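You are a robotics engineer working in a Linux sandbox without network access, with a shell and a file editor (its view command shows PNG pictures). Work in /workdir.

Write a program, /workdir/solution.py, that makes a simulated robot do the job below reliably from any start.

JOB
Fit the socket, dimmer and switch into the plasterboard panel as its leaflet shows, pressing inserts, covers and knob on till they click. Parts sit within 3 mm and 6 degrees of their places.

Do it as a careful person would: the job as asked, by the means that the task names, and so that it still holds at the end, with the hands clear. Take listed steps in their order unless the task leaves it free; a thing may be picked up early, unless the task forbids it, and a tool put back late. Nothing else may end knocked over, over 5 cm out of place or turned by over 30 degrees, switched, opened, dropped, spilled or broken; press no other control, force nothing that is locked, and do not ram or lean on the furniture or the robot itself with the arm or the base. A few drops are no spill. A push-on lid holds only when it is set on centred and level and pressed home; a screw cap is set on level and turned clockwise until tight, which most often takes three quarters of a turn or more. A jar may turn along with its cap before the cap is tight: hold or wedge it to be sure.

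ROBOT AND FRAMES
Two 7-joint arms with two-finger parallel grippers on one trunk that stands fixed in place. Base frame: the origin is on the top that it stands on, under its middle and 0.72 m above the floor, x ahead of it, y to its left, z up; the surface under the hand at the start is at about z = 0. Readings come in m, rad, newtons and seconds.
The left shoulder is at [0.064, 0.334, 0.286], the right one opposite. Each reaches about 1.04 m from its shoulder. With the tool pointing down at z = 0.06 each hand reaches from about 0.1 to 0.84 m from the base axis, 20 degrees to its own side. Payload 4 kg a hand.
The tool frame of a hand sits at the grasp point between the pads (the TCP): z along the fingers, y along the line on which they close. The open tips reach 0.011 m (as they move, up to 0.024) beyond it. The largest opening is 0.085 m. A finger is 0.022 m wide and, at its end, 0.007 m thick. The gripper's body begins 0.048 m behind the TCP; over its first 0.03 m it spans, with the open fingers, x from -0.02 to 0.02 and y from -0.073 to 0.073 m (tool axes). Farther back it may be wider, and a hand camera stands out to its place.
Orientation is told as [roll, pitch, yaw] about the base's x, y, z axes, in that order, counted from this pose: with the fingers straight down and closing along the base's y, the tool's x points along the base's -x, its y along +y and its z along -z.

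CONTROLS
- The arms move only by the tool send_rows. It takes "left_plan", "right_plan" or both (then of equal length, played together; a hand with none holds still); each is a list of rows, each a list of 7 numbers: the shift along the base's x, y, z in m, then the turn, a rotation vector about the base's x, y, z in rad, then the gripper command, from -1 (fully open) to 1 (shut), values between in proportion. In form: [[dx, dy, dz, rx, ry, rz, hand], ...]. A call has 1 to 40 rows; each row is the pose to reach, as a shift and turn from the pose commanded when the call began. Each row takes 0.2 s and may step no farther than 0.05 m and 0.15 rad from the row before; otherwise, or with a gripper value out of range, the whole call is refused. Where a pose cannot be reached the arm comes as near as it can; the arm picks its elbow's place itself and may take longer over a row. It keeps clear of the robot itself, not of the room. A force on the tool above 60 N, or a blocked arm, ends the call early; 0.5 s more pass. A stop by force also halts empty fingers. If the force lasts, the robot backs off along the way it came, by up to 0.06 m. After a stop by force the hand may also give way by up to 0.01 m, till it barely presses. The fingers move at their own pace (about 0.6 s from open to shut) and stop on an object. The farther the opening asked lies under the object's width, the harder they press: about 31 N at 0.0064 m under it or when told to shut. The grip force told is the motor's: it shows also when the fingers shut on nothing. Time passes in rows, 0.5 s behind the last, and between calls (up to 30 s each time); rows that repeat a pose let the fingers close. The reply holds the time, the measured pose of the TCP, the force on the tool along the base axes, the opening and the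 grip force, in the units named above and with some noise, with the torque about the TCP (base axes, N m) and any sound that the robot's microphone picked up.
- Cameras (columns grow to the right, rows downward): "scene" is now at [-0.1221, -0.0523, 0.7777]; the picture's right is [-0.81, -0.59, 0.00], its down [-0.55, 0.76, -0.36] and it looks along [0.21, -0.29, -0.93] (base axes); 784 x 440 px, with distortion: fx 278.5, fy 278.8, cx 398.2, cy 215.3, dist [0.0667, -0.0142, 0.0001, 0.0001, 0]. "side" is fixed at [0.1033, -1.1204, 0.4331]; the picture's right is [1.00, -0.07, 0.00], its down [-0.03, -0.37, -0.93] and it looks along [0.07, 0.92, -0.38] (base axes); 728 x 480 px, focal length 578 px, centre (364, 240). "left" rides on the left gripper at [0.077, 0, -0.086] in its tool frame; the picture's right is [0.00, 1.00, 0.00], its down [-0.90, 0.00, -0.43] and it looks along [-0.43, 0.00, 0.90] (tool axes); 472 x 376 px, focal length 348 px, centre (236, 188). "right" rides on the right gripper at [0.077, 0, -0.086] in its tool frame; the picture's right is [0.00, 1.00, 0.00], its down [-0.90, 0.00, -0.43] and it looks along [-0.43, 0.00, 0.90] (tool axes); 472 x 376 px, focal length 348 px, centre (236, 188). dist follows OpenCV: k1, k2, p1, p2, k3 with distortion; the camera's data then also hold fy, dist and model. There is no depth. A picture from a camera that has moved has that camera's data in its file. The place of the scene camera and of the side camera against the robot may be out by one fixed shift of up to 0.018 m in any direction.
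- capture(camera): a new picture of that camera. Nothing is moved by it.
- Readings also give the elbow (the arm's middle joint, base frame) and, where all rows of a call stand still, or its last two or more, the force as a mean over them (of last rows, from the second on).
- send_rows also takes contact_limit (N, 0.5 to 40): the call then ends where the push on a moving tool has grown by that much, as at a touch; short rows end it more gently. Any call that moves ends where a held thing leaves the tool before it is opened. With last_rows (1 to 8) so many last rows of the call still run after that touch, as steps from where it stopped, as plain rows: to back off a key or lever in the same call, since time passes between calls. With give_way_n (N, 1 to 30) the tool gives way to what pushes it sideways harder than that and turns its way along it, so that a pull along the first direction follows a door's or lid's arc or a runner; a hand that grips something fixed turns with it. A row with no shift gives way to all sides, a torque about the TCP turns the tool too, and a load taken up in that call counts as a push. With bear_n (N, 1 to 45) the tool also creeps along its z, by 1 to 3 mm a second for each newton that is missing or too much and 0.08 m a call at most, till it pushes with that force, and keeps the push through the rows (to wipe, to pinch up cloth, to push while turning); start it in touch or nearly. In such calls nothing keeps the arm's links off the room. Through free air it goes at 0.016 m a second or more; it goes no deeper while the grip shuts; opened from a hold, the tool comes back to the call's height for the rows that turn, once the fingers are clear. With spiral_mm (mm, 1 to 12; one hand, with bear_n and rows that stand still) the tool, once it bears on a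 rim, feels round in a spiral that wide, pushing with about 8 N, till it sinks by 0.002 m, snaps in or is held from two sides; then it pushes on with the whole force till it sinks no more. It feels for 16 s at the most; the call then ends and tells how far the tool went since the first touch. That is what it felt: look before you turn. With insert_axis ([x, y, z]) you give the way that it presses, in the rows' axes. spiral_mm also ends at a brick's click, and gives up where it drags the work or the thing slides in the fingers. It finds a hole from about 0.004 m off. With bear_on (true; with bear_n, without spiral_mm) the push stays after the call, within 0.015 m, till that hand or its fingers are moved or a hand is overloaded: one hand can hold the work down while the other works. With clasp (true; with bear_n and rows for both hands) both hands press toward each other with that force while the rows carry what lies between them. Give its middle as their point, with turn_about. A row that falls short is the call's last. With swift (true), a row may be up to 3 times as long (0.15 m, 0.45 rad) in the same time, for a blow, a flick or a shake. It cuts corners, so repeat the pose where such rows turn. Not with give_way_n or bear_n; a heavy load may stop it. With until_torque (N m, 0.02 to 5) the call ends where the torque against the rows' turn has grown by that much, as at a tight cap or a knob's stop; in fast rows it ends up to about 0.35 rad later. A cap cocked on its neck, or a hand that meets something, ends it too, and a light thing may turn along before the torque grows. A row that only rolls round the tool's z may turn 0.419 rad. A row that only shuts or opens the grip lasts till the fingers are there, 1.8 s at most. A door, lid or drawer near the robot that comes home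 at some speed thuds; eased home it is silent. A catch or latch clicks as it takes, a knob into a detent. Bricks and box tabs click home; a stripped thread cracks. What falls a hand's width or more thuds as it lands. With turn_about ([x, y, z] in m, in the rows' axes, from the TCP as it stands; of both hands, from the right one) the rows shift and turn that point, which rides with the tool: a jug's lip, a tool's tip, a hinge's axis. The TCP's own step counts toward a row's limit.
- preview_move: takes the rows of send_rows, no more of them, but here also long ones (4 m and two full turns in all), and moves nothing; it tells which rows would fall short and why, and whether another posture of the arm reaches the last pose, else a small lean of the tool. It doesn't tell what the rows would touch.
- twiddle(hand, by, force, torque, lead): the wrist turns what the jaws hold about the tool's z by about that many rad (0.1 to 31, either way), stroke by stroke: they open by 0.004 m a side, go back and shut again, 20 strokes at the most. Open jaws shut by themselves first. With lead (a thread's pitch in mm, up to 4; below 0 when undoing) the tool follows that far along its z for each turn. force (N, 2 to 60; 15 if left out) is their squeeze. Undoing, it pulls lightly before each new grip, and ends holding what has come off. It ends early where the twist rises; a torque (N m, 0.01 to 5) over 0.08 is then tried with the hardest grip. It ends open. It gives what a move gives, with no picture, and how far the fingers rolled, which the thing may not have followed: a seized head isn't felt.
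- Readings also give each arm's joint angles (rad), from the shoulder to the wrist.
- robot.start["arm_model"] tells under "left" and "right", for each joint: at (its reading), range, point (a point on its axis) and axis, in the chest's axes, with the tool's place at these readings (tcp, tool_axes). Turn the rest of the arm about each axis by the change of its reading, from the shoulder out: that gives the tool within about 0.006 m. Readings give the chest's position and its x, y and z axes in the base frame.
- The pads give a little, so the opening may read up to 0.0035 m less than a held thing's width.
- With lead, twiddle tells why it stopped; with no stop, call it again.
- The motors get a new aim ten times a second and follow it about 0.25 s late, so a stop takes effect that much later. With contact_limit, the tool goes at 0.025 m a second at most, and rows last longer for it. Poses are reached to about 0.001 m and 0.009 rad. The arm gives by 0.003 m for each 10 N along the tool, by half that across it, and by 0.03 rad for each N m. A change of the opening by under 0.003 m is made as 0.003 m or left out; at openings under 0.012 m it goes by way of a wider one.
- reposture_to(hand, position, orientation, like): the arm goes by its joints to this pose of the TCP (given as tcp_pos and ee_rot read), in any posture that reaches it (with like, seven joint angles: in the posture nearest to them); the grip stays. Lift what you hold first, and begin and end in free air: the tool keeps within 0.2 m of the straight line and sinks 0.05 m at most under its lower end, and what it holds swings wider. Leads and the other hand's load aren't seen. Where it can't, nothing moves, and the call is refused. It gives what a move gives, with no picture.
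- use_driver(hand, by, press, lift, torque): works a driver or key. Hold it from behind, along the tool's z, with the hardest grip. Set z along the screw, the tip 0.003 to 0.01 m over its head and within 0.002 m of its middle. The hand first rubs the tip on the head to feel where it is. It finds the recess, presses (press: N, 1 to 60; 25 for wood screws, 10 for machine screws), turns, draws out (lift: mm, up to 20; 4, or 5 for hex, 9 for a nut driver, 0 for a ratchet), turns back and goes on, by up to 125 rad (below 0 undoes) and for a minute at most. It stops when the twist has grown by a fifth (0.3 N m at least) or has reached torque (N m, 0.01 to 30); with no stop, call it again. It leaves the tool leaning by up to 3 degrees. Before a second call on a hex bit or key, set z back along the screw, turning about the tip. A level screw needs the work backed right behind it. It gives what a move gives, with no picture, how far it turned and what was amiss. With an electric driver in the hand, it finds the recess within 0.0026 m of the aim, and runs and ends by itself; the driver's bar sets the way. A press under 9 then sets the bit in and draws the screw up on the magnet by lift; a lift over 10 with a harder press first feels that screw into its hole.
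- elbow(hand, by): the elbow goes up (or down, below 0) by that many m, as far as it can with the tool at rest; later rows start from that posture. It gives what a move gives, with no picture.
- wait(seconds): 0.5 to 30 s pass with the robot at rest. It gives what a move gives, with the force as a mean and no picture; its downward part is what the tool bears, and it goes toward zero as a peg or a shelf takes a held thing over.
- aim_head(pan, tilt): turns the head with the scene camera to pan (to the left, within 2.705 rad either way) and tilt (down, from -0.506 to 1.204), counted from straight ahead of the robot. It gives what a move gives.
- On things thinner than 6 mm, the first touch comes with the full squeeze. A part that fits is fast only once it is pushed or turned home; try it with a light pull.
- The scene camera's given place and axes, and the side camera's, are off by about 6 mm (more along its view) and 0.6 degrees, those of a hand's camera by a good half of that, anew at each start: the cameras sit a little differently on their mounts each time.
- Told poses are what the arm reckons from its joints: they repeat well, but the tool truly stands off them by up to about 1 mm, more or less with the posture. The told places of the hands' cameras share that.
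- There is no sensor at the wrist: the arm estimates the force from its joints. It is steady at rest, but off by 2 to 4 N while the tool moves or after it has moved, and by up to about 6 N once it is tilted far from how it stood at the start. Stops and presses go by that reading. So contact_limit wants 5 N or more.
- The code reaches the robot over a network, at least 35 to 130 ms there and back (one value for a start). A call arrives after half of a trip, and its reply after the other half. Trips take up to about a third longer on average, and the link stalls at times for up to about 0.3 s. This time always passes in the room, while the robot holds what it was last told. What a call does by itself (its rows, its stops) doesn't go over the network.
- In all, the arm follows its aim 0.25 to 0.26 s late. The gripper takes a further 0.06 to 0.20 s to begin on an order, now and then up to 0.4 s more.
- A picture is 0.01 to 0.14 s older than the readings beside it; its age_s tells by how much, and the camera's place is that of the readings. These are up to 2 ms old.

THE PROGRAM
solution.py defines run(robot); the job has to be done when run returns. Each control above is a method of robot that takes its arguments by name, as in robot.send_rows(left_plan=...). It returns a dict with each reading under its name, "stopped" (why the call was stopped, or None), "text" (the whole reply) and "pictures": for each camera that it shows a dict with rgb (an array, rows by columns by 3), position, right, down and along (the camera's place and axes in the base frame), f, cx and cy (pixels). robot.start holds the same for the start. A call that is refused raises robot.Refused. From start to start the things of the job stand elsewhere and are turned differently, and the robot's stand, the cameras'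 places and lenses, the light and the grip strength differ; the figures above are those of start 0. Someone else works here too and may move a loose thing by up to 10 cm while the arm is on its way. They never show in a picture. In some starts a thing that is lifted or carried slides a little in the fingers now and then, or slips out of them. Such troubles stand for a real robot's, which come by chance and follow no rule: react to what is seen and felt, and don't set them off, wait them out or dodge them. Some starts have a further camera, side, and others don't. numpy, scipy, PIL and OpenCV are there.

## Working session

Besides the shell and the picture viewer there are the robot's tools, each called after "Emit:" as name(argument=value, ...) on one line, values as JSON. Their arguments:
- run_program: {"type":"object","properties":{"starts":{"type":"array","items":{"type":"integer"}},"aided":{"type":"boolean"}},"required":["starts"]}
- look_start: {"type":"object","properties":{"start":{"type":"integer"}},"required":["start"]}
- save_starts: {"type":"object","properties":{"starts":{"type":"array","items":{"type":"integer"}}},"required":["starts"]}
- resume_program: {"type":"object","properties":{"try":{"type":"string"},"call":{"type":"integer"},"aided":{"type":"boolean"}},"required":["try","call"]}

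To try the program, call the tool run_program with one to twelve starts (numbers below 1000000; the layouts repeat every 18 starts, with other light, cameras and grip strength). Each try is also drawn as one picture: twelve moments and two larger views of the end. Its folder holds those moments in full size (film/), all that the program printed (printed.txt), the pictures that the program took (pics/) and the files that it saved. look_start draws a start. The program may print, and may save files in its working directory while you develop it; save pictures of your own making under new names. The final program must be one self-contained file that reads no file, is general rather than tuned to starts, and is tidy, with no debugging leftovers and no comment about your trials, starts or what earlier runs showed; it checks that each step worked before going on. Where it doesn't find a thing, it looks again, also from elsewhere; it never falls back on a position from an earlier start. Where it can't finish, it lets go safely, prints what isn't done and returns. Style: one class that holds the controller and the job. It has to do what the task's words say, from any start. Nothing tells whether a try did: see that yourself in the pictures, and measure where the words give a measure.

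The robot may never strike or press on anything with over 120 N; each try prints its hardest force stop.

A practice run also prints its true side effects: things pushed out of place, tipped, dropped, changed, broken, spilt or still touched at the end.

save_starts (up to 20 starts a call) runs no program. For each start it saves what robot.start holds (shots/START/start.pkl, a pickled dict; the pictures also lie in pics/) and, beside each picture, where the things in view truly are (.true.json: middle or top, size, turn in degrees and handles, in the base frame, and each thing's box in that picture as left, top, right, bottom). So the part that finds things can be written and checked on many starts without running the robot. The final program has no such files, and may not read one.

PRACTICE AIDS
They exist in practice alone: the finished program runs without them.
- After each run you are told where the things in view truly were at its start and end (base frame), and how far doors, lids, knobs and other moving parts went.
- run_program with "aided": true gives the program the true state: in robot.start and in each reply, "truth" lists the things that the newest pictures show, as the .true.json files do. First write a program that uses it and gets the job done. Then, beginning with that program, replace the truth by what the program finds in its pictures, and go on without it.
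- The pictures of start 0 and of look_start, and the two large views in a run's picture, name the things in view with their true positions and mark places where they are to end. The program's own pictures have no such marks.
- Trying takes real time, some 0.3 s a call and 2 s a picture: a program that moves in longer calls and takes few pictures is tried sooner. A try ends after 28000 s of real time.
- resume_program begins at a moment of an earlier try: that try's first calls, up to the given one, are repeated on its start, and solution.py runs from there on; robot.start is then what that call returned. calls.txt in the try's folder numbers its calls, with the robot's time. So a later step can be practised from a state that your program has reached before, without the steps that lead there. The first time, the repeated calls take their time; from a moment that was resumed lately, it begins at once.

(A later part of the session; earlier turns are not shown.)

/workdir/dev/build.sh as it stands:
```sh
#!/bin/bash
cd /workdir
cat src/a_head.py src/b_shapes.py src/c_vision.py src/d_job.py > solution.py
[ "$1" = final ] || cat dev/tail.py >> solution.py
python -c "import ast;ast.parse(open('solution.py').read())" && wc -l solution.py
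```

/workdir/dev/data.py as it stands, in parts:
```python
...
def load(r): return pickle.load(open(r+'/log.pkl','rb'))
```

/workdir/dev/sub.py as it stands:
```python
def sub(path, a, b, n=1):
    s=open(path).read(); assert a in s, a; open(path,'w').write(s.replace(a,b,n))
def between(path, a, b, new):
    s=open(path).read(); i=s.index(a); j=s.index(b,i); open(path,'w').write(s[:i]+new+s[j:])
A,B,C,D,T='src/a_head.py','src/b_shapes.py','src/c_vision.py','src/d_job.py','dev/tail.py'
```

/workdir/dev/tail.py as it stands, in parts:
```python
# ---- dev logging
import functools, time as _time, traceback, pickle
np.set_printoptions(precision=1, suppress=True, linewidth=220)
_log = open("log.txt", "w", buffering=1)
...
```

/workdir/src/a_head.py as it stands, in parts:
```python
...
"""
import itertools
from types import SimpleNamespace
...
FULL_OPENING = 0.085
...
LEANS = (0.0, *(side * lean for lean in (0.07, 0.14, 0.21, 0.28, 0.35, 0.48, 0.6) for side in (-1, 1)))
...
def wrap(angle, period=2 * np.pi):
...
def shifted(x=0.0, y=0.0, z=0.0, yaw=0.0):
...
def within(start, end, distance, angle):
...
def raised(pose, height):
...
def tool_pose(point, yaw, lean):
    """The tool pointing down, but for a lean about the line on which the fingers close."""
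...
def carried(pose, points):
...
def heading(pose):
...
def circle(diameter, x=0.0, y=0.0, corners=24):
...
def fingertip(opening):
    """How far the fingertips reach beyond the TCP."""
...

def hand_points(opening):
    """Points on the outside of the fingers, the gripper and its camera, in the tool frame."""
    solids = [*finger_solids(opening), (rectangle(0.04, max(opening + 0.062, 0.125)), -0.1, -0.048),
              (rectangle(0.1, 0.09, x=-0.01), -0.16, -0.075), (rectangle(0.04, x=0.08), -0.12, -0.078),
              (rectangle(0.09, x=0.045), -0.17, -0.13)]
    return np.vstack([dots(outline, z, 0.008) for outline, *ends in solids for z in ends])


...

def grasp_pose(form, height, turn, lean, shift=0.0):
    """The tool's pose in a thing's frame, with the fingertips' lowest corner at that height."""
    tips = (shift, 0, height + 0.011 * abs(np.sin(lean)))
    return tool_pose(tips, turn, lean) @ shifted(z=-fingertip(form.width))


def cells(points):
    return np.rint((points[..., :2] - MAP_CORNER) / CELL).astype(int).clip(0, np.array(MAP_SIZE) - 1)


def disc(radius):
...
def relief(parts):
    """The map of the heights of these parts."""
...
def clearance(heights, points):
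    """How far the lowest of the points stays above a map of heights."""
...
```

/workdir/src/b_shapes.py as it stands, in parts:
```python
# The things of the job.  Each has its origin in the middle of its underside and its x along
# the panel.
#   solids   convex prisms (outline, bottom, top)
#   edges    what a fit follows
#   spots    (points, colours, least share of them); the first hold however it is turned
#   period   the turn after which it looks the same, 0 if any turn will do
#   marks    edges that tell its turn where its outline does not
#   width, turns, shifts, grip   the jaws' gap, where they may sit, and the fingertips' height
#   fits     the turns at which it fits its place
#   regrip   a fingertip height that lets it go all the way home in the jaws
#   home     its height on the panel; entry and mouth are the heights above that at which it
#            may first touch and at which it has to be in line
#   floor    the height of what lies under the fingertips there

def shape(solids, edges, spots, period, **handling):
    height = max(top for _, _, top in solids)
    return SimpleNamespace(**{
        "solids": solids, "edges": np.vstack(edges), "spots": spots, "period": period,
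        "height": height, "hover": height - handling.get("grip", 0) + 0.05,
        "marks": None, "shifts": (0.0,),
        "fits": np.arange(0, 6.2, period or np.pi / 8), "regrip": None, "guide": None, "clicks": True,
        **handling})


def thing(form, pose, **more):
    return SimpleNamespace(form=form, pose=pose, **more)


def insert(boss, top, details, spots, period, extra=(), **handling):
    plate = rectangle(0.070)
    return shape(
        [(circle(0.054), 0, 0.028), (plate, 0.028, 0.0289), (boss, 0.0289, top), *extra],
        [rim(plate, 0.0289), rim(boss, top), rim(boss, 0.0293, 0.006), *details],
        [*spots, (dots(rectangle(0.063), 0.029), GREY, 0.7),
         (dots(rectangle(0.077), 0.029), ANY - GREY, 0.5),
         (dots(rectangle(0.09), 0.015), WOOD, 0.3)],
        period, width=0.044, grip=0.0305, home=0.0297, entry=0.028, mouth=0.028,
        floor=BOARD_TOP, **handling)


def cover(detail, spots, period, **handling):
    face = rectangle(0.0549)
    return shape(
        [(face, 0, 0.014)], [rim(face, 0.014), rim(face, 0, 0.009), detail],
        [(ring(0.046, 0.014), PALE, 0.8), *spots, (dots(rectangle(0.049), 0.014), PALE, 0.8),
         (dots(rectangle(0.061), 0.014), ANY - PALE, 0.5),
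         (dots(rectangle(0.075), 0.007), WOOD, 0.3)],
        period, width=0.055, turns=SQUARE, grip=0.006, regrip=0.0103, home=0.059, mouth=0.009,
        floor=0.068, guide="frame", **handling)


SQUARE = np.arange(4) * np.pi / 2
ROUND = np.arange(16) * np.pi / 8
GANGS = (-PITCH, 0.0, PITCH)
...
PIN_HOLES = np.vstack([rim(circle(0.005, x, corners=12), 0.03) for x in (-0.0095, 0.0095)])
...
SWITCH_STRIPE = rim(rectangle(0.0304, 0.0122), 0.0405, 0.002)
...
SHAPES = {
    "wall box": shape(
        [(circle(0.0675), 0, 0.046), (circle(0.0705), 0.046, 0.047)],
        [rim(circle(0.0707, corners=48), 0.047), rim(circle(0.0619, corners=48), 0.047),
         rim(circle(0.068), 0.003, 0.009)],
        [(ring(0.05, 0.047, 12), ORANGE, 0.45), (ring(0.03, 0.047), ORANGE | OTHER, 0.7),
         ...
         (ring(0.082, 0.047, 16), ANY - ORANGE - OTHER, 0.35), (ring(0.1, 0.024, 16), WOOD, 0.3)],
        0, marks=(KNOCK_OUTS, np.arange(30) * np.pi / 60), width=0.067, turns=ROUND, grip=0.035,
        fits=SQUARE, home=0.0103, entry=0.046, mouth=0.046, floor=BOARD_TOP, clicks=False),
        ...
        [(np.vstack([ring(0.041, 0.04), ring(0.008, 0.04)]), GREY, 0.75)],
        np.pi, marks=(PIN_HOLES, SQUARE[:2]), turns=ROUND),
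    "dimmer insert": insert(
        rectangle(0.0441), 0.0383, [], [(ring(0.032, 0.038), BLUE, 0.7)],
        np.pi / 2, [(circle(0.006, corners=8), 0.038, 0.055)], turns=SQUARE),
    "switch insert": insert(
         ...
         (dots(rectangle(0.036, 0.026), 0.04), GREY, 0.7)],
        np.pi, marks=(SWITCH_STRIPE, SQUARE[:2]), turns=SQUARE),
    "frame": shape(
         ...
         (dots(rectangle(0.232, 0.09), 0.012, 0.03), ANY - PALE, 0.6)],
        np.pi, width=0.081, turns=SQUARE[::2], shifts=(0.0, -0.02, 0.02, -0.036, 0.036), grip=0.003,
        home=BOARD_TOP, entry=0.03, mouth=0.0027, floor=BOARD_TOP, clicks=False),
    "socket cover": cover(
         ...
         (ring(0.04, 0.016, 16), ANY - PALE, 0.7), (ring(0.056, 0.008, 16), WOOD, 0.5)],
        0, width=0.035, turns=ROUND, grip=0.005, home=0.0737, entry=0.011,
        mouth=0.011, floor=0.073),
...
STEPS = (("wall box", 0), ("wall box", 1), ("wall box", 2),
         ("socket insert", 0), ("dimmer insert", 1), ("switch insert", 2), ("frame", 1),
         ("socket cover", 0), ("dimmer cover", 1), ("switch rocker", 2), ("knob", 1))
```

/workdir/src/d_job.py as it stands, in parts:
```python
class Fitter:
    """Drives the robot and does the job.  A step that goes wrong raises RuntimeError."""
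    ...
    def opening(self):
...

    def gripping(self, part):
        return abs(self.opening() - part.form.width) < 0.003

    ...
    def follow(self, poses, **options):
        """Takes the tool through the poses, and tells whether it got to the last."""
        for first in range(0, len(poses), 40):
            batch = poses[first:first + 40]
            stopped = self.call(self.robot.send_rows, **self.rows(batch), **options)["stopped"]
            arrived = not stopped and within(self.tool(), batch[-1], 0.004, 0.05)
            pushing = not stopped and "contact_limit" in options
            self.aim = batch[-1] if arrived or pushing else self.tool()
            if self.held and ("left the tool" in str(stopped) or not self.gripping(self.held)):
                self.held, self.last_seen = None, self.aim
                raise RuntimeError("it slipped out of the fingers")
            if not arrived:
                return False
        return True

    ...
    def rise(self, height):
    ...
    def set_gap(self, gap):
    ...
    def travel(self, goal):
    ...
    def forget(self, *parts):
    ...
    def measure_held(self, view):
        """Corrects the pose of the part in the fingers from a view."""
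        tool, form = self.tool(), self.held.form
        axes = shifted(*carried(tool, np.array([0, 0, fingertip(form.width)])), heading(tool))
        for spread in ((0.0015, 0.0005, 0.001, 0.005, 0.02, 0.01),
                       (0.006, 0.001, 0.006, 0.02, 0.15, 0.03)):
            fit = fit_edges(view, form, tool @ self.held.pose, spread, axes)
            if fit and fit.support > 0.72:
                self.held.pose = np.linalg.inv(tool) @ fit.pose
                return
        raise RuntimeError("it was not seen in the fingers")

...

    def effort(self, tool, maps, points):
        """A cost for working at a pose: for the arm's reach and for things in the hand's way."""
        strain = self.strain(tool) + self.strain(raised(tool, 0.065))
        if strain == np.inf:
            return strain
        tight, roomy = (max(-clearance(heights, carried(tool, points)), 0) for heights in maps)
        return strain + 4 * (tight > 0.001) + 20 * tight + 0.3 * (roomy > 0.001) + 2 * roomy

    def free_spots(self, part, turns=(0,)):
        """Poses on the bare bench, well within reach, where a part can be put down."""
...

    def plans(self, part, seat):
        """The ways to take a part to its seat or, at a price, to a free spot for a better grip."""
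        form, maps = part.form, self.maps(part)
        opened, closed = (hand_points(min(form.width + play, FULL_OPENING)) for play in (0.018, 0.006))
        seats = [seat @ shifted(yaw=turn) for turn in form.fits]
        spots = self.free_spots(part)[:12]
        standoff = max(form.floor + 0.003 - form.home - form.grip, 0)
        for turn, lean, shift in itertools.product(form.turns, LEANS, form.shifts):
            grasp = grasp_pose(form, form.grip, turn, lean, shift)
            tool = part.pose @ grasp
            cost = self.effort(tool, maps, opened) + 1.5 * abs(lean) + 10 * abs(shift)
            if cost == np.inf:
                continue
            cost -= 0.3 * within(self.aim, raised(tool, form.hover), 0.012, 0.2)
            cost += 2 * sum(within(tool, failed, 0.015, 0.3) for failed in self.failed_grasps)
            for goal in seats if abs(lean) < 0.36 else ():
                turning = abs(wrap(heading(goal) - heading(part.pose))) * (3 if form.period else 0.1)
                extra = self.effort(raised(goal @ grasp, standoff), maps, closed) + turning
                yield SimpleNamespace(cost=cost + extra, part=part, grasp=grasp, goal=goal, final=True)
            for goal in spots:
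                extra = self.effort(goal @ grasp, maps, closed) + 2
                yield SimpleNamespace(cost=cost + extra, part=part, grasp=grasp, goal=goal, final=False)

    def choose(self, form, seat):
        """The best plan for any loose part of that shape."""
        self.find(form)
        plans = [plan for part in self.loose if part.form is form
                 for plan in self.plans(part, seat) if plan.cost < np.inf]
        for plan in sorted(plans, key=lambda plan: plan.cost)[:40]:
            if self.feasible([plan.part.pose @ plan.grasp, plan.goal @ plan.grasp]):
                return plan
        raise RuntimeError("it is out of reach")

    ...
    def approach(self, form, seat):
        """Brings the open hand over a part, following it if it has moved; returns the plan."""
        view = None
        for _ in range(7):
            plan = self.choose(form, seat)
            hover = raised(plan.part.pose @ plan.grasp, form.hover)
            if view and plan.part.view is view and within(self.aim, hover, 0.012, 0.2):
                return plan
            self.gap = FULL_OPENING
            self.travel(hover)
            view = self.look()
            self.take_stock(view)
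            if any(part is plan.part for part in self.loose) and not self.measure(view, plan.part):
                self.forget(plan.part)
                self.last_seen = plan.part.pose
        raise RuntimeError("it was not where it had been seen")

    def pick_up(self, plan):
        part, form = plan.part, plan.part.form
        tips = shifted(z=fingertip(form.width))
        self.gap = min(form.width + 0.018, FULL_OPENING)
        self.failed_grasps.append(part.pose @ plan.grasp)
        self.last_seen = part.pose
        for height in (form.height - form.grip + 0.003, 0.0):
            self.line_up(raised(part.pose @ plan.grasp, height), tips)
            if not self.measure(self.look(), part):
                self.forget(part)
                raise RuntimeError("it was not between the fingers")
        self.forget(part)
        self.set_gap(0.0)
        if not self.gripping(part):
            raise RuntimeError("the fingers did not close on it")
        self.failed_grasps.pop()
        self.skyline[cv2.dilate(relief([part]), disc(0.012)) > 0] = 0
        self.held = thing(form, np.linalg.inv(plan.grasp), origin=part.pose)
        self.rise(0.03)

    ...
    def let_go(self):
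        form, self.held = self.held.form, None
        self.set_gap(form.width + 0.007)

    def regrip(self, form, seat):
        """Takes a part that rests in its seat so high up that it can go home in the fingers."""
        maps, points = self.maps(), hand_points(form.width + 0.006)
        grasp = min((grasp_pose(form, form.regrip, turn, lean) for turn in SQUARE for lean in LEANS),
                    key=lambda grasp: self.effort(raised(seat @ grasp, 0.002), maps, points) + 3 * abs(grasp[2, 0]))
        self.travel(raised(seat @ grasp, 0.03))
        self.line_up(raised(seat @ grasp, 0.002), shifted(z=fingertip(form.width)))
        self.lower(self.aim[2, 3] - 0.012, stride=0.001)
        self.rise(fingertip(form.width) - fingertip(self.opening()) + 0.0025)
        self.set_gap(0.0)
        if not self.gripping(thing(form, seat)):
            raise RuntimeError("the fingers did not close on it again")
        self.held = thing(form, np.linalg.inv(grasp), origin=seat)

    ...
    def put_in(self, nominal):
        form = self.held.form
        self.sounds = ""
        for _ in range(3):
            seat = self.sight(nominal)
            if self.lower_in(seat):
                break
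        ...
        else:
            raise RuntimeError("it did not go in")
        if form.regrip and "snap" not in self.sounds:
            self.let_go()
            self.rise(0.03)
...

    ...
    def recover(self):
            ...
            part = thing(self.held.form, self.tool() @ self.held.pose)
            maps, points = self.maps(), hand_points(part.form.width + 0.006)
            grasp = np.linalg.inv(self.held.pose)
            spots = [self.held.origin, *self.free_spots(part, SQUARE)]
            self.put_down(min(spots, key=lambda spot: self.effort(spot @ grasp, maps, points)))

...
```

Emit:
run_program(starts=[1,2,3,4])

```text
start 1: the program ran to its end; ended at 611 s after 401 calls; force stops 0; side effects: none; picture: runs/020_start1/film.png
truly, at the start (base frame, m): wall box middle [0.11, -0.136, 0.024], turned -94.0 degrees; wall box middle [0.249, -0.076, 0.024], turned -69.0 degrees; wall box middle [0.478, -0.046, 0.024], turned -104.0 degrees; triple frame middle [0.43, -0.257, 0.006], turned -82.0 degrees; socket insert middle [0.408, -0.469, 0.02], turned -107.0 degrees; dimmer insert middle [0.144, -0.521, 0.028], turned -103.0 degrees; switch insert middle [0.256, -0.498, 0.02], turned -99.0 degrees; socket cover middle [0.138, 0.001, 0.007], turned -122.0 degrees; dimmer cover middle [0.265, -0.608, 0.007], turned -81.0 degrees; switch rocker middle [0.33, 0.043, 0.007], turned -54.0 degrees; dimmer knob middle [0.366, -0.575, 0.008], turned -107.0 degrees; panel leaflet middle [0.641, -0.251, 0.133], turned -89.0 degrees; wing nut middle [0.43, 0.17, 0.012], turned -120.0 degrees; worn stator middle [0.34, 0.155, 0.05], turned -90.0 degrees; wing nut middle [0.43, 0.245, 0.012], turned -70.0 degrees; new stator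 middle [0.24, 0.16, 0.05], turned -90.0 degrees
truly, at the end (base frame, m): wall box middle [0.26, -0.28, 0.034], turned -90.0 degrees; wall box middle [0.26, -0.35, 0.034], turned 174.0 degrees; triple frame middle [0.26, -0.28, 0.062], turned -90.0 degrees; socket insert middle [0.26, -0.209, 0.05], turned -89.0 degrees; dimmer insert middle [0.26, -0.28, 0.057], turned -90.0 degrees; switch insert middle [0.26, -0.351, 0.05], turned -90.0 degrees; socket cover middle [0.26, -0.209, 0.066], turned -91.0 degrees; dimmer cover middle [0.26, -0.28, 0.066], turned -90.0 degrees; switch rocker middle [0.414, -0.124, 0.007], turned -53.0 degrees; dimmer knob middle [0.366, -0.575, 0.008], turned -107.0 degrees; scrap tray middle [0.275, 0.545, 0.018], turned -90.0 degrees; outlet flange middle [0.405, 0.375, 0.027], turned -87.0 degrees; pump leaflet middle [0.649, 0.335, 0.133], turned -90.0 degrees; wing nut middle [0.43, 0.245, 0.012], turned -70.0 degrees
Not fitted: switch rocker, knob

start 2: the program ran to its end; ended at 546 s after 357 calls; force stops 0; side effects: none; picture: runs/020_start2/film.png
truly, at the start (base frame, m): wall box middle [0.148, -0.066, 0.024], turned -122.0 degrees; wall box middle [0.318, -0.076, 0.024], turned -90.0 degrees; wall box middle [0.458, -0.045, 0.024], turned -82.0 degrees; triple frame middle [0.424, -0.291, 0.006], turned -94.0 degrees; socket insert middle [0.378, -0.472, 0.02], turned -118.0 degrees; dimmer insert middle [0.181, -0.51, 0.028], turned -94.0 degrees; switch insert middle [0.276, -0.482, 0.02], turned -94.0 degrees; socket cover middle [0.153, 0.079, 0.007], turned -100.0 degrees; dimmer cover middle [0.149, -0.601, 0.007], turned -91.0 degrees; switch rocker middle [0.348, 0.022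, 0.007], turned -99.0 degrees; dimmer knob middle [0.34, -0.607, 0.008], turned -58.0 degrees; panel leaflet middle [0.606, -0.352, 0.133], turned -93.0 degrees; worn stator middle [0.34, 0.155, 0.05], turned -90.0 degrees; wing nut middle [0.43, 0.17, 0.012], turned -120.0 degrees; new stator middle [0.24, 0.16, 0.05], turned -90.0 degrees
truly, at the end (base frame, m): wall box middle [0.26, -0.351, 0.034], turned -178.0 degrees; wall box middle [0.26, -0.28, 0.034], turned -88.0 degrees; wall box middle [0.26, -0.209, 0.034], turned -91.0 degrees; triple frame middle [0.26, -0.28, 0.062], turned -90.0 degrees; socket insert middle [0.26, -0.209, 0.05], turned -88.0 degrees; dimmer insert middle [0.26, -0.28, 0.057], turned -90.0 degrees; switch insert middle [0.26, -0.351, 0.05], turned -90.0 degrees; socket cover middle [0.26, -0.209, 0.066], turned -89.0 degrees; dimmer cover middle [0.26, -0.28, 0.066], turned -90.0 degrees; switch rocker middle [0.26, -0.351, 0.066], turned -90.0 degrees; dimmer knob middle [0.26, -0.28, 0.082], turned -81.0 degrees; scrap tray middle [0.275, 0.545, 0.018], turned -90.0 degrees; outlet flange middle [0.405, 0.375, 0.027], turned -87.0 degrees; panel leaflet middle [0.606, -0.352, 0.133], turned -93.0 degrees; pump leaflet middle [0.649, 0.335, 0.133], turned -90.0 degrees; wing nut middle [0.43, 0.245, 0.012], turned -70.0 degrees
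wall box: it was not between the fingers

start 3: the program ran to its end; ended at 591 s after 384 calls; force stops 0; side effects: none; picture: runs/020_start3/film.png
truly, at the start (base frame, m): wall box middle [0.142, -0.029, 0.024], turned -87.0 degrees; wall box middle [0.25, -0.056, 0.024], turned -80.0 degrees; wall box middle [0.429, -0.077, 0.024], turned -74.0 degrees; triple frame middle [0.416, -0.281, 0.006], turned -96.0 degrees; socket insert middle [0.433, -0.464, 0.02], turned -91.0 degrees; dimmer insert middle [0.217, -0.481, 0.028], turned -65.0 degrees; switch insert middle [0.331, -0.526, 0.02], turned -79.0 degrees; socket cover middle [0.197, 0.076, 0.007], turned -96.0 degrees; dimmer cover middle [0.138, -0.598, 0.007], turned -91.0 degrees; switch rocker middle [0.314, 0.064, 0.007], turned -118.0 degrees; dimmer knob middle [0.416, -0.568, 0.008], turned -115.0 degrees; panel leaflet middle [0.624, -0.385, 0.133], turned -93.0 degrees; worn stator middle [0.34, 0.155, 0.05], turned -90.0 degrees; wing nut middle [0.43, 0.17, 0.012], turned -120.0 degrees; new stator middle [0.24, 0.16, 0.05], turned -90.0 degrees
truly, at the end (base frame, m): wall box middle [0.26, -0.209, 0.034], turned -90.0 degrees; wall box middle [0.261, -0.28, 0.034], turned -88.0 degrees; wall box middle [0.26, -0.351, 0.034], turned -89.0 degrees; triple frame middle [0.26, -0.281, 0.062], turned -90.0 degrees; socket insert middle [0.26, -0.209, 0.05], turned -91.0 degrees; dimmer insert middle [0.26, -0.28, 0.057], turned -90.0 degrees; switch insert middle [0.26, -0.351, 0.05], turned -90.0 degrees; socket cover middle [0.26, -0.209, 0.066], turned -90.0 degrees; dimmer cover middle [0.26, -0.28, 0.066], turned -90.0 degrees; switch rocker middle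 [0.26, -0.351, 0.066], turned -90.0 degrees; dimmer knob middle [0.26, -0.28, 0.082], turned -138.0 degrees; scrap tray middle [0.275, 0.545, 0.018], turned -90.0 degrees; outlet flange middle [0.405, 0.375, 0.027], turned -87.0 degrees; panel leaflet middle [0.624, -0.385, 0.133], turned -93.0 degrees; pump leaflet middle [0.649, 0.335, 0.133], turned -90.0 degrees; wing nut middle [0.43, 0.245, 0.012], turned -70.0 degrees

start 4: the program ran to its end; ended at 394 s after 256 calls; force stops 0; side effects: none; picture: runs/020_start4/film.png
truly, at the start (base frame, m): wall box middle [0.224, -0.07, 0.024], turned -82.0 degrees; wall box middle [0.316, -0.04, 0.024], turned -94.0 degrees; wall box middle [0.422, 0.001, 0.024], turned -118.0 degrees; triple frame middle [0.398, -0.269, 0.006], turned -77.0 degrees; socket insert middle [0.411, -0.572, 0.02], turned -93.0 degrees; dimmer insert middle [0.205, -0.502, 0.028], turned -72.0 degrees; switch insert middle [0.314, -0.523, 0.02], turned -72.0 degrees; socket cover middle [0.228, 0.039, 0.007], turned -116.0 degrees; dimmer cover middle [0.151, -0.632, 0.007], turned -63.0 degrees; switch rocker middle [0.329, 0.063, 0.007], turned -83.0 degrees; dimmer knob middle [0.359, -0.651, 0.008], turned -68.0 degrees; panel leaflet middle [0.609, -0.284, 0.133], turned -90.0 degrees; wing nut middle [0.43, 0.17, 0.012], turned -120.0 degrees; worn stator middle [0.34, 0.155, 0.05], turned -90.0 degrees; wing nut middle [0.43, 0.245, 0.012], turned -70.0 degrees; pump leaflet middle [0.649, 0.335, 0.133], turned -90.0 degrees
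truly, at the end (base frame, m): wall box middle [0.26, -0.28, 0.034], turned -91.0 degrees; wall box middle [0.26, -0.209, 0.034], turned -91.0 degrees; wall box middle [0.26, -0.351, 0.034], turned -94.0 degrees; triple frame middle [0.398, -0.269, 0.006], turned -77.0 degrees; socket insert middle [0.26, -0.209, 0.05], turned -90.0 degrees; dimmer insert middle [0.26, -0.28, 0.057], turned -90.0 degrees; switch insert middle [0.26, -0.351, 0.05], turned -90.0 degrees; socket cover middle [0.228, 0.039, 0.007], turned -116.0 degrees; dimmer cover middle [0.151, -0.632, 0.007], turned -63.0 degrees; switch rocker middle [0.329, 0.063, 0.007], turned -83.0 degrees; dimmer knob middle [0.359, -0.651, 0.008], turned -68.0 degrees; scrap tray middle [0.275, 0.545, 0.018], turned -90.0 degrees; outlet flange middle [0.405, 0.375, 0.027], turned -87.0 degrees; pump leaflet middle [0.649, 0.335, 0.133], turned -90.0 degrees; panel leaflet middle [0.609, -0.284, 0.133], turned -90.0 degrees; wing nut middle [0.43, 0.245, 0.012], turned -70.0 degrees
frame: something is in the way
frame: something is in the way
frame: something is in the way
frame: something is in the way
frame: something is in the way
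frame: something is in the way
Not fitted: frame, socket cover, dimmer cover, switch rocker, knob
```

```bash
cd /workdir && sed -n "/start ('switch rocker/,\$p" runs/020_start1/log.txt | cut -c1-210 | head -60; echo; sed -n "/start ('frame/,\$p" runs/020_start4/log.txt | cut -c1-210 | head -24
```

```text
== start ('switch rocker', 2)
  plan switch rocker [330.3  43.9   0. ] 125.7 cost 2.18 turn -0 lean -0.07 ('RELAY', '[ 415.4 -435.     0. ] 125.7')
  travel #291 [331.1  42.8  84.7] 125.7 [0.45, 0.9, 0.11, -1.84, -0.07] j [ 0.9  0.6  0.   1.8 -0.1  0.7 -1.7]
  plan switch rocker [330.5  43.6  -0.1] 125.9 cost 1.88 turn -0 lean -0.07 ('RELAY', '[ 415.4 -435.     0. ] 125.9')
  measure True [ 0.2 -0.3  0.1] [ 1.  1. -2.] sup 0.88
  measure True [0. 0. 0.] [ 1.  0. -2.] sup 0.90
  travel #306 [ 416.3 -436.2   56.7] 125.9 [0.39, -0.32, 0.08, -0.62, -0.07] j [-0.2  0.6  0.2  2.  -0.3  0.6 -0.3]
  plan switch rocker [ 415.4 -435.     0. ] 125.9 cost 2.02 turn 90 lean 0.00 ('RELAY', '[ 415.4 -123.9    0. ] 125.9')
  travel #311 [ 415.4 -435.    83.9] -144.1 [0.37, -0.29, 0.11, 0.91, 0.0] j [-0.4  0.5 -0.1  2.1  0.1  0.6  0.8]
  plan switch rocker [ 415.2 -435.1   -0.2] 126.1 cost 1.72 turn 90 lean 0.00 ('RELAY', '[ 415.4 -123.9    0. ] 126.1')
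  measure True [-0.1 -0.3 -0.1] [-0.  0. -4.] sup 0.85
  measure True [ 0.1  0.  -0. ] [-0.  1. -2.] sup 0.78
  travel #324 [ 415.4 -123.9   55.9] -143.9 [0.41, 0.53, 0.08, 0.11, 0.0] j [ 0.4  0.6 -0.2  2.   0.2  0.6 -0.1]
   #325 t=505 {'contact_limit': 7} z=25.4 tip=5.4 F [-0.9, 0.4, 1.0] w 0.0549 the force on the tool changed by as much 
  plan switch rocker [ 415.4 -123.9    0. ] 126.1 cost 2.00 turn 90 lean 0.00 ('RELAY', '[ 415.4 -123.9    0. ] 126.1')
  travel #329 [ 415.4 -123.9   83.9] -143.9 [0.41, 0.53, 0.11, 0.11, 0.0] j [ 0.3  0.6 -0.2  1.9  0.2  0.7 -0.1]
  plan switch rocker [ 415.6 -123.3   -0.2] 126.2 cost 1.70 turn 90 lean 0.00 ('RELAY', '[ 415.4 -123.9    0. ] 126.2')
  measure True [ 0.   0.1 -0.3] [-0.  0. -1.] sup 0.79
  measure True [-0.3 -0.7 -0.4] [ 1. -1.  2.] sup 0.88
  travel #342 [ 415.4 -123.9   55.9] -143.8 [0.41, 0.53, 0.08, 0.11, 0.0] j [ 0.4  0.6 -0.2  2.   0.2  0.6 -0.1]
   #343 t=529 {'contact_limit': 7} z=25.3 tip=5.3 F [-0.4, 0.2, 2.2] w 0.0549 the force on the tool changed by as much 
  plan switch rocker [ 415.4 -123.9    0. ] 126.2 cost 2.00 turn 90 lean 0.00 ('RELAY', '[ 415.4 -123.9    0. ] 126.2')
  travel #347 [ 415.4 -123.9   83.9] -143.8 [0.41, 0.53, 0.11, 0.11, 0.0] j [ 0.4  0.6 -0.2  1.9  0.2  0.7 -0.1]
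  plan switch rocker [ 415.2 -123.9   -0.4] 126.2 cost 1.70 turn 90 lean 0.00 ('RELAY', '[ 415.4 -123.9    0. ] 126.2')
  measure True [-0.2  0.  -0.2] [ 0.  0. -1.] sup 0.92
  measure True [-0.1 -0.3  0. ] [-0.  1.  5.] sup 0.79
  travel #359 [ 415.4 -123.9   55.9] -143.8 [0.41, 0.53, 0.08, 0.11, 0.0] j [ 0.4  0.6 -0.2  2.   0.2  0.6 -0.1]
   #360 t=552 {'contact_limit': 7} z=26.1 tip=6.2 F [0.2, -1.3, 1.1] w 0.0551 the force on the tool changed by as much 
  plan switch rocker [ 415.4 -123.9    0. ] 126.2 cost 2.00 turn 90 lean 0.00 ('RELAY', '[ 415.4 -123.9    0. ] 126.2')
  travel #364 [ 415.4 -123.9   83.9] -143.8 [0.41, 0.53, 0.11, 0.11, 0.0] j [ 0.4  0.6 -0.2  1.9  0.2  0.7 -0.1]
  plan switch rocker [ 415.1 -123.7   -0.4] 126.1 cost 1.70 turn 90 lean 0.00 ('RELAY', '[ 415.4 -123.9    0. ] 126.1')
  measure True [-0.3  0.1 -0.1] [-0.  0. -3.] sup 0.82
  measure True [-0.1 -0.6 -0.3] [ 1. -1.  6.] sup 0.87
  travel #377 [ 415.4 -123.9   55.9] -143.9 [0.41, 0.53, 0.08, 0.1, 0.0] j [ 0.4  0.6 -0.2  2.   0.2  0.6 -0.1]
  plan switch rocker [ 415.4 -123.9    0. ] 126.1 cost 2.00 turn 90 lean 0.00 ('RELAY', '[ 415.4 -123.9    0. ] 126.1')
  travel #382 [ 415.4 -123.9   83.9] -143.9 [0.41, 0.53, 0.11, 0.1, 0.0] j [ 0.4  0.6 -0.2  1.9  0.2  0.7 -0.1]
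  plan switch rocker [ 414.9 -123.6   -0.3] 126.8 cost 1.70 turn 90 lean 0.00 ('RELAY', '[ 415.4 -123.9    0. ] 126.8')
  measure True [ 0.2 -0.2 -0.2] [ 0.  0. -1.] sup 0.84
  measure True [-0.5 -0.2 -0.2] [ 0. -1. -3.] sup 0.92
  travel #397 [ 415.4 -123.9   55.9] -143.2 [0.41, 0.53, 0.08, 0.12, 0.0] j [ 0.4  0.6 -0.2  2.   0.2  0.6 -0.1]
== ('switch rocker', 2) False t=606 #400
  travel #401 [ 340.6 -522.   326.1] 145.6 [0.34, -0.6, 0.35, 0.0, 0.0] j [-0.4  0.1  0.2  1.7 -0.   1.3  0. ]

== start ('frame', 1)
  plan frame [ 398.3 -270.1   -0.1] 103.5 cost 5.99 turn 180 lean -0.28 final
  travel #186 [ 397.6 -266.8   76.6] -76.5 [0.35, 0.43, 0.09, 1.37, -0.28] j [0.6 0.5 0.2 2.2 0.3 0.5 1.1]
  measure True [-0.2  0.5  0. ] [-3. -1.  1.] sup 1.00
  plan frame [ 398.1 -269.5   -0.1] 103.5 cost 5.69 turn 180 lean -0.28 final
  measure True [0.1 0.  0. ] [-1. -1. -0.] sup 0.96
   #194 t=298 {'contact_limit': 8} z=27.5 tip=14.5 F [-0.9, -1.3, 4.0] w 0.0851 the force on the tool changed by as much 
  RECOVER #194 pic 42  w 0.0851 [ 397.6 -266.2   27.5] -76.6 sup 0.96 RuntimeError: something is in the way
  plan frame [ 398.2 -269.5   -0.1] 103.5 cost 6.09 turn -0 lean 0.28 final
  travel #198 [ 397.4 -266.2   76.6] 103.5 [0.35, 0.44, 0.09, -1.77, 0.28] j [ 1.1  0.7  0.9  2.2 -0.4  0.6 -1.3]
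  plan frame [ 398.6 -269.7   -0.1] 103.5 cost 5.79 turn -0 lean 0.28 final
  measure True [-0.2 -0.  -0.1] [ 1.  0. -1.] sup 1.00
   #206 t=318 {'contact_limit': 8} z=26.5 tip=13.5 F [0.0, -1.3, 3.2] w 0.0851 the force on the tool changed by as much 
  RECOVER #206 pic 44  w 0.0851 [ 397.7 -266.8   26.5] 103.5 sup 1.00 RuntimeError: something is in the way
  plan frame [ 398.4 -269.8   -0.2] 103.4 cost 6.41 turn 180 lean -0.21 final
  travel #210 [ 393.2 -247.9   76. ] -76.6 [0.35, 0.43, 0.09, 1.38, -0.21] j [0.5 0.5 0.2 2.1 0.3 0.6 1.2]
  plan frame [ 398.3 -269.7    0.1] 103.5 cost 6.11 turn 180 lean -0.21 final
  measure True [0.1 0.3 0. ] [-0. -1. -0.] sup 0.96
   #217 t=337 {'contact_limit': 8} z=27.9 tip=15.4 F [0.8, -1.4, 3.6] w 0.0851 the force on the tool changed by as much 
  RECOVER #217 pic 46  w 0.0851 [ 393.4 -247.6   27.9] -76.3 sup 0.96 RuntimeError: something is in the way
  plan frame [ 398.4 -269.4    0.2] 103.5 cost 6.51 turn 180 lean -0.21 final
  travel #221 [ 389.4 -231.9   76.2] -76.5 [0.35, 0.48, 0.09, 1.33, -0.21] j [0.6 0.5 0.1 2.1 0.3 0.6 1.1]
  plan frame [ 398.3 -269.7    0.1] 103.5 cost 6.21 turn 180 lean -0.21 final
  measure True [ 0.   0.2 -0.1] [-0. -1. -0.] sup 0.99
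```

```bash
cd /workdir && python - <<'E'
exec(open('dev/sub.py').read())
between(A,'def grasp_pose(','def cells(','''def grasp_pose(grip, lean):
    """The tool's pose in a thing's frame, with the fingertips' lowest corner at the grip's point."""
    tips = np.add(grip.point, (0, 0, 0.011 * abs(np.sin(lean))))
    return tool_pose(tips, grip.turn, lean) @ shifted(z=-fingertip(grip.width))


''')
between(B,'# The things of the job.','def thing(','''# The things of the job.  Each has its origin in the middle of its underside and its x along
# the panel.
#   solids   convex prisms (outline, bottom, top)
#   edges    what a fit follows
#   spots    (points, colours, least share of them); the first hold however it is turned
#   period   the turn after which it looks the same, 0 if any turn will do
#   marks    edges that tell its turn where its outline does not, and the turns to try
#   grips    the ways in which the jaws can hold it
#   regrips  grips so high up that it can go all the way home in the jaws
#   fits     the turns at which it fits its place
#   home     its height on the panel; entry and mouth are the heights above that at which it
#            may first touch and at which it has to be in line
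#   floor    the height of what lies under the fingertips there
#   guide    the part that it is lined up with, if not the whole panel
#   clicks   whether it clicks home

def shape(solids, edges, spots, period, **handling):
    defaults = {"marks": None, "regrips": (), "fits": np.arange(0, 6.2, period or np.pi / 8),
                "guide": None, "clicks": True}
    return SimpleNamespace(solids=solids, edges=np.vstack(edges), spots=spots, period=period,
                           height=max(top for *_, top in solids), **{**defaults, **handling})


def grips(width, height, turns, places=((0, 0),), seats=True):
    """Grips by the jaws' gap, the fingertips' point and their turn; not all suit the panel."""
    return [SimpleNamespace(width=width, point=(*place, height), turn=turn, seats=seats)
            for place in places for turn in turns]


''')
sub(B,'def insert(boss, top, details, spots, period, extra=(), **handling):','def insert(boss, top, details, spots, period, turns, extra=(), **handling):')
sub(B,'period, width=0.044, grip=0.0305, home','period, grips=grips(0.044, 0.0305, turns), home')
sub(B,'''period, width=0.055, turns=SQUARE, grip=0.006, regrip=0.0103, home=0.059, mouth=0.009,
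        floor=0.068,''','''period, grips=grips(0.055, 0.006, SQUARE), regrips=grips(0.055, 0.0103, SQUARE),
        home=0.059, mouth=0.009, floor=0.068,''')
sub(B,'width=0.067, turns=ROUND, grip=0.035,','grips=grips(0.067, 0.035, ROUND),')
sub(B,'np.pi, marks=(PIN_HOLES, SQUARE[:2]), turns=ROUND)','np.pi, ROUND, marks=(PIN_HOLES, SQUARE[:2]))')
sub(B,'np.pi / 2, [(circle(0.006, corners=8), 0.038, 0.055)], turns=SQUARE)','np.pi / 2, SQUARE, [(circle(0.006, corners=8), 0.038, 0.055)])')
sub(B,'np.pi, marks=(SWITCH_STRIPE, SQUARE[:2]), turns=SQUARE)','np.pi, SQUARE, marks=(SWITCH_STRIPE, SQUARE[:2]))')
sub(B,'''np.pi, width=0.081, turns=SQUARE[::2], shifts=(0.0, -0.02, 0.02, -0.036, 0.036), grip=0.003,
''','''np.pi, grips=[*grips(0.081, 0.003, SQUARE[::2], [(x, 0) for x in (0, -0.02, 0.02, -0.036, 0.036)]),
                      *grips(0.0122, 0.003, SQUARE[::2], [(0, -0.0344), (0, 0.0344)], seats=False)],
''')
sub(B,'0, width=0.035, turns=ROUND, grip=0.005, home','0, grips=grips(0.035, 0.005, ROUND), home')

sub(D,'''    def gripping(self, part):
        return abs(self.opening() - part.form.width) < 0.003''','''    def gripping(self, grip):
        return abs(self.opening() - grip.width) < 0.003''')
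sub(D,'not self.gripping(self.held)','not self.gripping(self.held.grip)')
sub(D,'np.array([0, 0, fingertip(form.width)])','np.array([0, 0, fingertip(self.opening())])')
between(D,'    def plans(self, part, seat):','    def choose(','''    def plans(self, part, seat):
        """The ways to take a part to its seat or, if all are poor, to a spot for a better grip."""
        form, maps = part.form, self.maps(part)
        holds = [SimpleNamespace(grip=grip, lean=lean, grasp=grasp_pose(grip, lean))
                 for grip in form.grips for lean in LEANS]

        def efforts(pose, play):
            return np.array([self.effort(pose @ hold.grasp, maps, hold.grip.width + play) for hold in holds])

        def habit(hold):
            tool = part.pose @ hold.grasp
            return (2 * sum(within(tool, failed, 0.015, 0.3) for failed in self.failed_grasps)
                    - 0.3 * within(self.aim, hover_pose(part, hold), 0.012, 0.2))

        prices = np.array([1.5 * abs(hold.lean) + 10 * np.hypot(*hold.grip.point[:2]) for hold in holds])
        suits = np.where([hold.grip.seats and abs(hold.lean) < 0.36 for hold in holds], 0, np.inf)
        taking = efforts(part.pose, 0.018) + prices + [habit(hold) for hold in holds]
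        standoff = max(form.floor + 0.003 - form.home - form.grips[0].point[2], 0)
        goals = [seat @ shifted(yaw=turn) for turn in form.fits]
        turns = np.array([abs(wrap(heading(goal) - heading(part.pose))) for goal in goals])
        leaving = [efforts(raised(goal, standoff), 0.006) + suits + (3 if form.period else 0.1) * turn
                   for goal, turn in zip(goals, turns - turns.min())]
        if (taking + leaving).min() > 2:
            onward = prices + np.min(leaving, axis=0)
            for spot in self.free_spots(part)[:16]:
                there = efforts(spot, 0.018)
                goals.append(spot)
                leaving.append(there + (there + onward).min() + 1)
        return [SimpleNamespace(cost=cost, part=part, goal=goal, final=number < len(turns), **vars(hold))
                for number, goal in enumerate(goals) for hold, cost in zip(holds, taking + leaving[number])]

''')
sub(D,'''    def effort(self, tool, maps, points):''','''    def effort(self, tool, maps, gap):''')
sub(D,'''        tight, roomy = (max(-clearance(heights, carried(tool, points)), 0) for heights in maps)''','''        points = carried(tool, hand_points(min(gap, FULL_OPENING)))
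        tight, roomy = (max(-clearance(heights, points), 0) for heights in maps)''')
sub(A,'def hand_points(opening):','@functools.lru_cache(None)\ndef hand_points(opening):')
sub(A,'import itertools','import functools\nimport itertools')
sub(A,'def cells(','''def hover_pose(part, hold):
    """The tool's pose straight over its hold on a part, from where its camera sees all of it."""
    return raised(part.pose @ hold.grasp, part.form.height - hold.grip.point[2] + 0.05)


def cells(''')
sub(D,'hover = raised(plan.part.pose @ plan.grasp, form.hover)','hover = hover_pose(plan.part, plan)')
sub(D,'''        part, form = plan.part, plan.part.form
        tips = shifted(z=fingertip(form.width))
        self.gap = min(form.width + 0.018, FULL_OPENING)''','''        part, form, grip = plan.part, plan.part.form, plan.grip
        tips = shifted(z=fingertip(grip.width))
        self.gap = min(grip.width + 0.018, FULL_OPENING)''')
sub(D,'form.height - form.grip + 0.003, 0.0','form.height - grip.point[2] + 0.003, 0.0')
sub(D,'if not self.gripping(part):','if not self.gripping(grip):')
sub(D,'np.linalg.inv(plan.grasp), origin=part.pose)','np.linalg.inv(plan.grasp), grip=grip, origin=part.pose)')
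sub(D,'''        form, self.held = self.held.form, None
        self.set_gap(form.width + 0.007)''','''        grip, self.held = self.held.grip, None
        self.set_gap(grip.width + 0.007)''')
between(D,'        maps, points = self.maps(), hand_points(form.width + 0.006)\n        grasp = min','        self.travel(raised(seat @ grasp, 0.03))','''        maps = self.maps()

        def cost(grip, lean):
            tool = raised(seat @ grasp_pose(grip, lean), 0.002)
            return self.effort(tool, maps, grip.width + 0.006) + 3 * abs(lean)

        grip, lean = min(itertools.product(form.regrips, LEANS), key=lambda hold: cost(*hold))
        grasp = grasp_pose(grip, lean)
''')
sub(D,'0.002), shifted(z=fingertip(form.width)))','0.002), shifted(z=fingertip(grip.width)))')
sub(D,'self.rise(fingertip(form.width) -','self.rise(fingertip(grip.width) -')
sub(D,'if not self.gripping(thing(form, seat)):','if not self.gripping(grip):')
sub(D,'np.linalg.inv(grasp), origin=seat)','np.linalg.inv(grasp), grip=grip, origin=seat)')
sub(D,'if form.regrip and','if form.regrips and')
sub(D,'''            maps, points = self.maps(), hand_points(part.form.width + 0.006)
''','''            maps, gap = self.maps(), self.held.grip.width + 0.006
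''')
sub(D,'self.effort(spot @ grasp, maps, points)))','self.effort(spot @ grasp, maps, gap)))')
E
grep -n "\.width\|\.grip\b" src/d_job.py | grep -v "grip.width\|grip.point"; dev/build.sh
cat > dev/replan.py <<'E'
exec(open('/workdir/dev/pic.py').read())
import pickle,time
def fitter(run):
    st=pickle.load(open(f'/workdir/runs/{run}/state.pkl','rb'))
    f=Fitter.__new__(Fitter); f.__dict__.update(st); f.skyline=st['skyline'].astype(np.float32)
    f.loose=[thing(SHAPES[k],p,merit=2,view=None) for k,p in st['loose']]; f.fitted=[]; f.failed_grasps=[]; f.held=None
    f.feasible=lambda p:True; f.find=lambda form:None
    return f
if __name__=='__main__':
  for run in sys.argv[1:]:
    f=fitter(run); out=[]; t=time.time()
    for kind,g in STEPS:
        form=SHAPES[kind]
        for k in range(4):
            try: p=f.choose(form,f.panel@shifted(GANGS[g],0,form.home))
            except RuntimeError as e: out.append(f'{kind} {e}'); break
            f.forget(p.part); f.skyline[cv2.dilate(relief([p.part]), disc(0.012)) > 0] = 0
            out.append(f"{kind[:3]} {p.cost:.1f}/{p.lean:.2f}"+('' if p.final else f' RELAY w{p.grip.width} {p.goal[:2,3]}'))
            if p.final: f.fitted.append(thing(form,p.goal)); break
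            f.loose.append(thing(form,p.goal,merit=2,view=None))
    print(run,'%.0fs'%(time.time()-t),'; '.join(out))
E
python dev/replan.py 020_start1 020_start4
```

```text
76:            if self.held and ("left the tool" in str(stopped) or not self.gripping(self.held.grip)):
361:        suits = np.where([hold.grip.seats and abs(hold.lean) < 0.36 for hold in holds], 0, np.inf)
407:        part, form, grip = plan.part, plan.part.form, plan.grip
451:        grip, self.held = self.held.grip, None
1188 solution.py
020_start1 1s wal 0.1/-0.07; wal 0.3/-0.21; wal 0.5/-0.21; soc 0.1/-0.07; dim 0.4/-0.21; swi 0.2/-0.14; fra 0.6/-0.28; soc 0.1/0.00; dim 0.2/-0.14; swi 0.7/-0.35; kno 0.2/-0.14
020_start4 2s wal 0.1/-0.07; wal 0.2/-0.14; wal 0.3/-0.14; soc 0.1/-0.07; dim 0.3/-0.21; swi 0.2/-0.14; fra 2.7/-0.35 RELAY w0.0122 [ 0.42 -0.13]; fra 0.7/-0.21; soc 0.1/0.00; dim 0.3/-0.14; swi 0.7/-0.35; kno 1.6/-0.35
```

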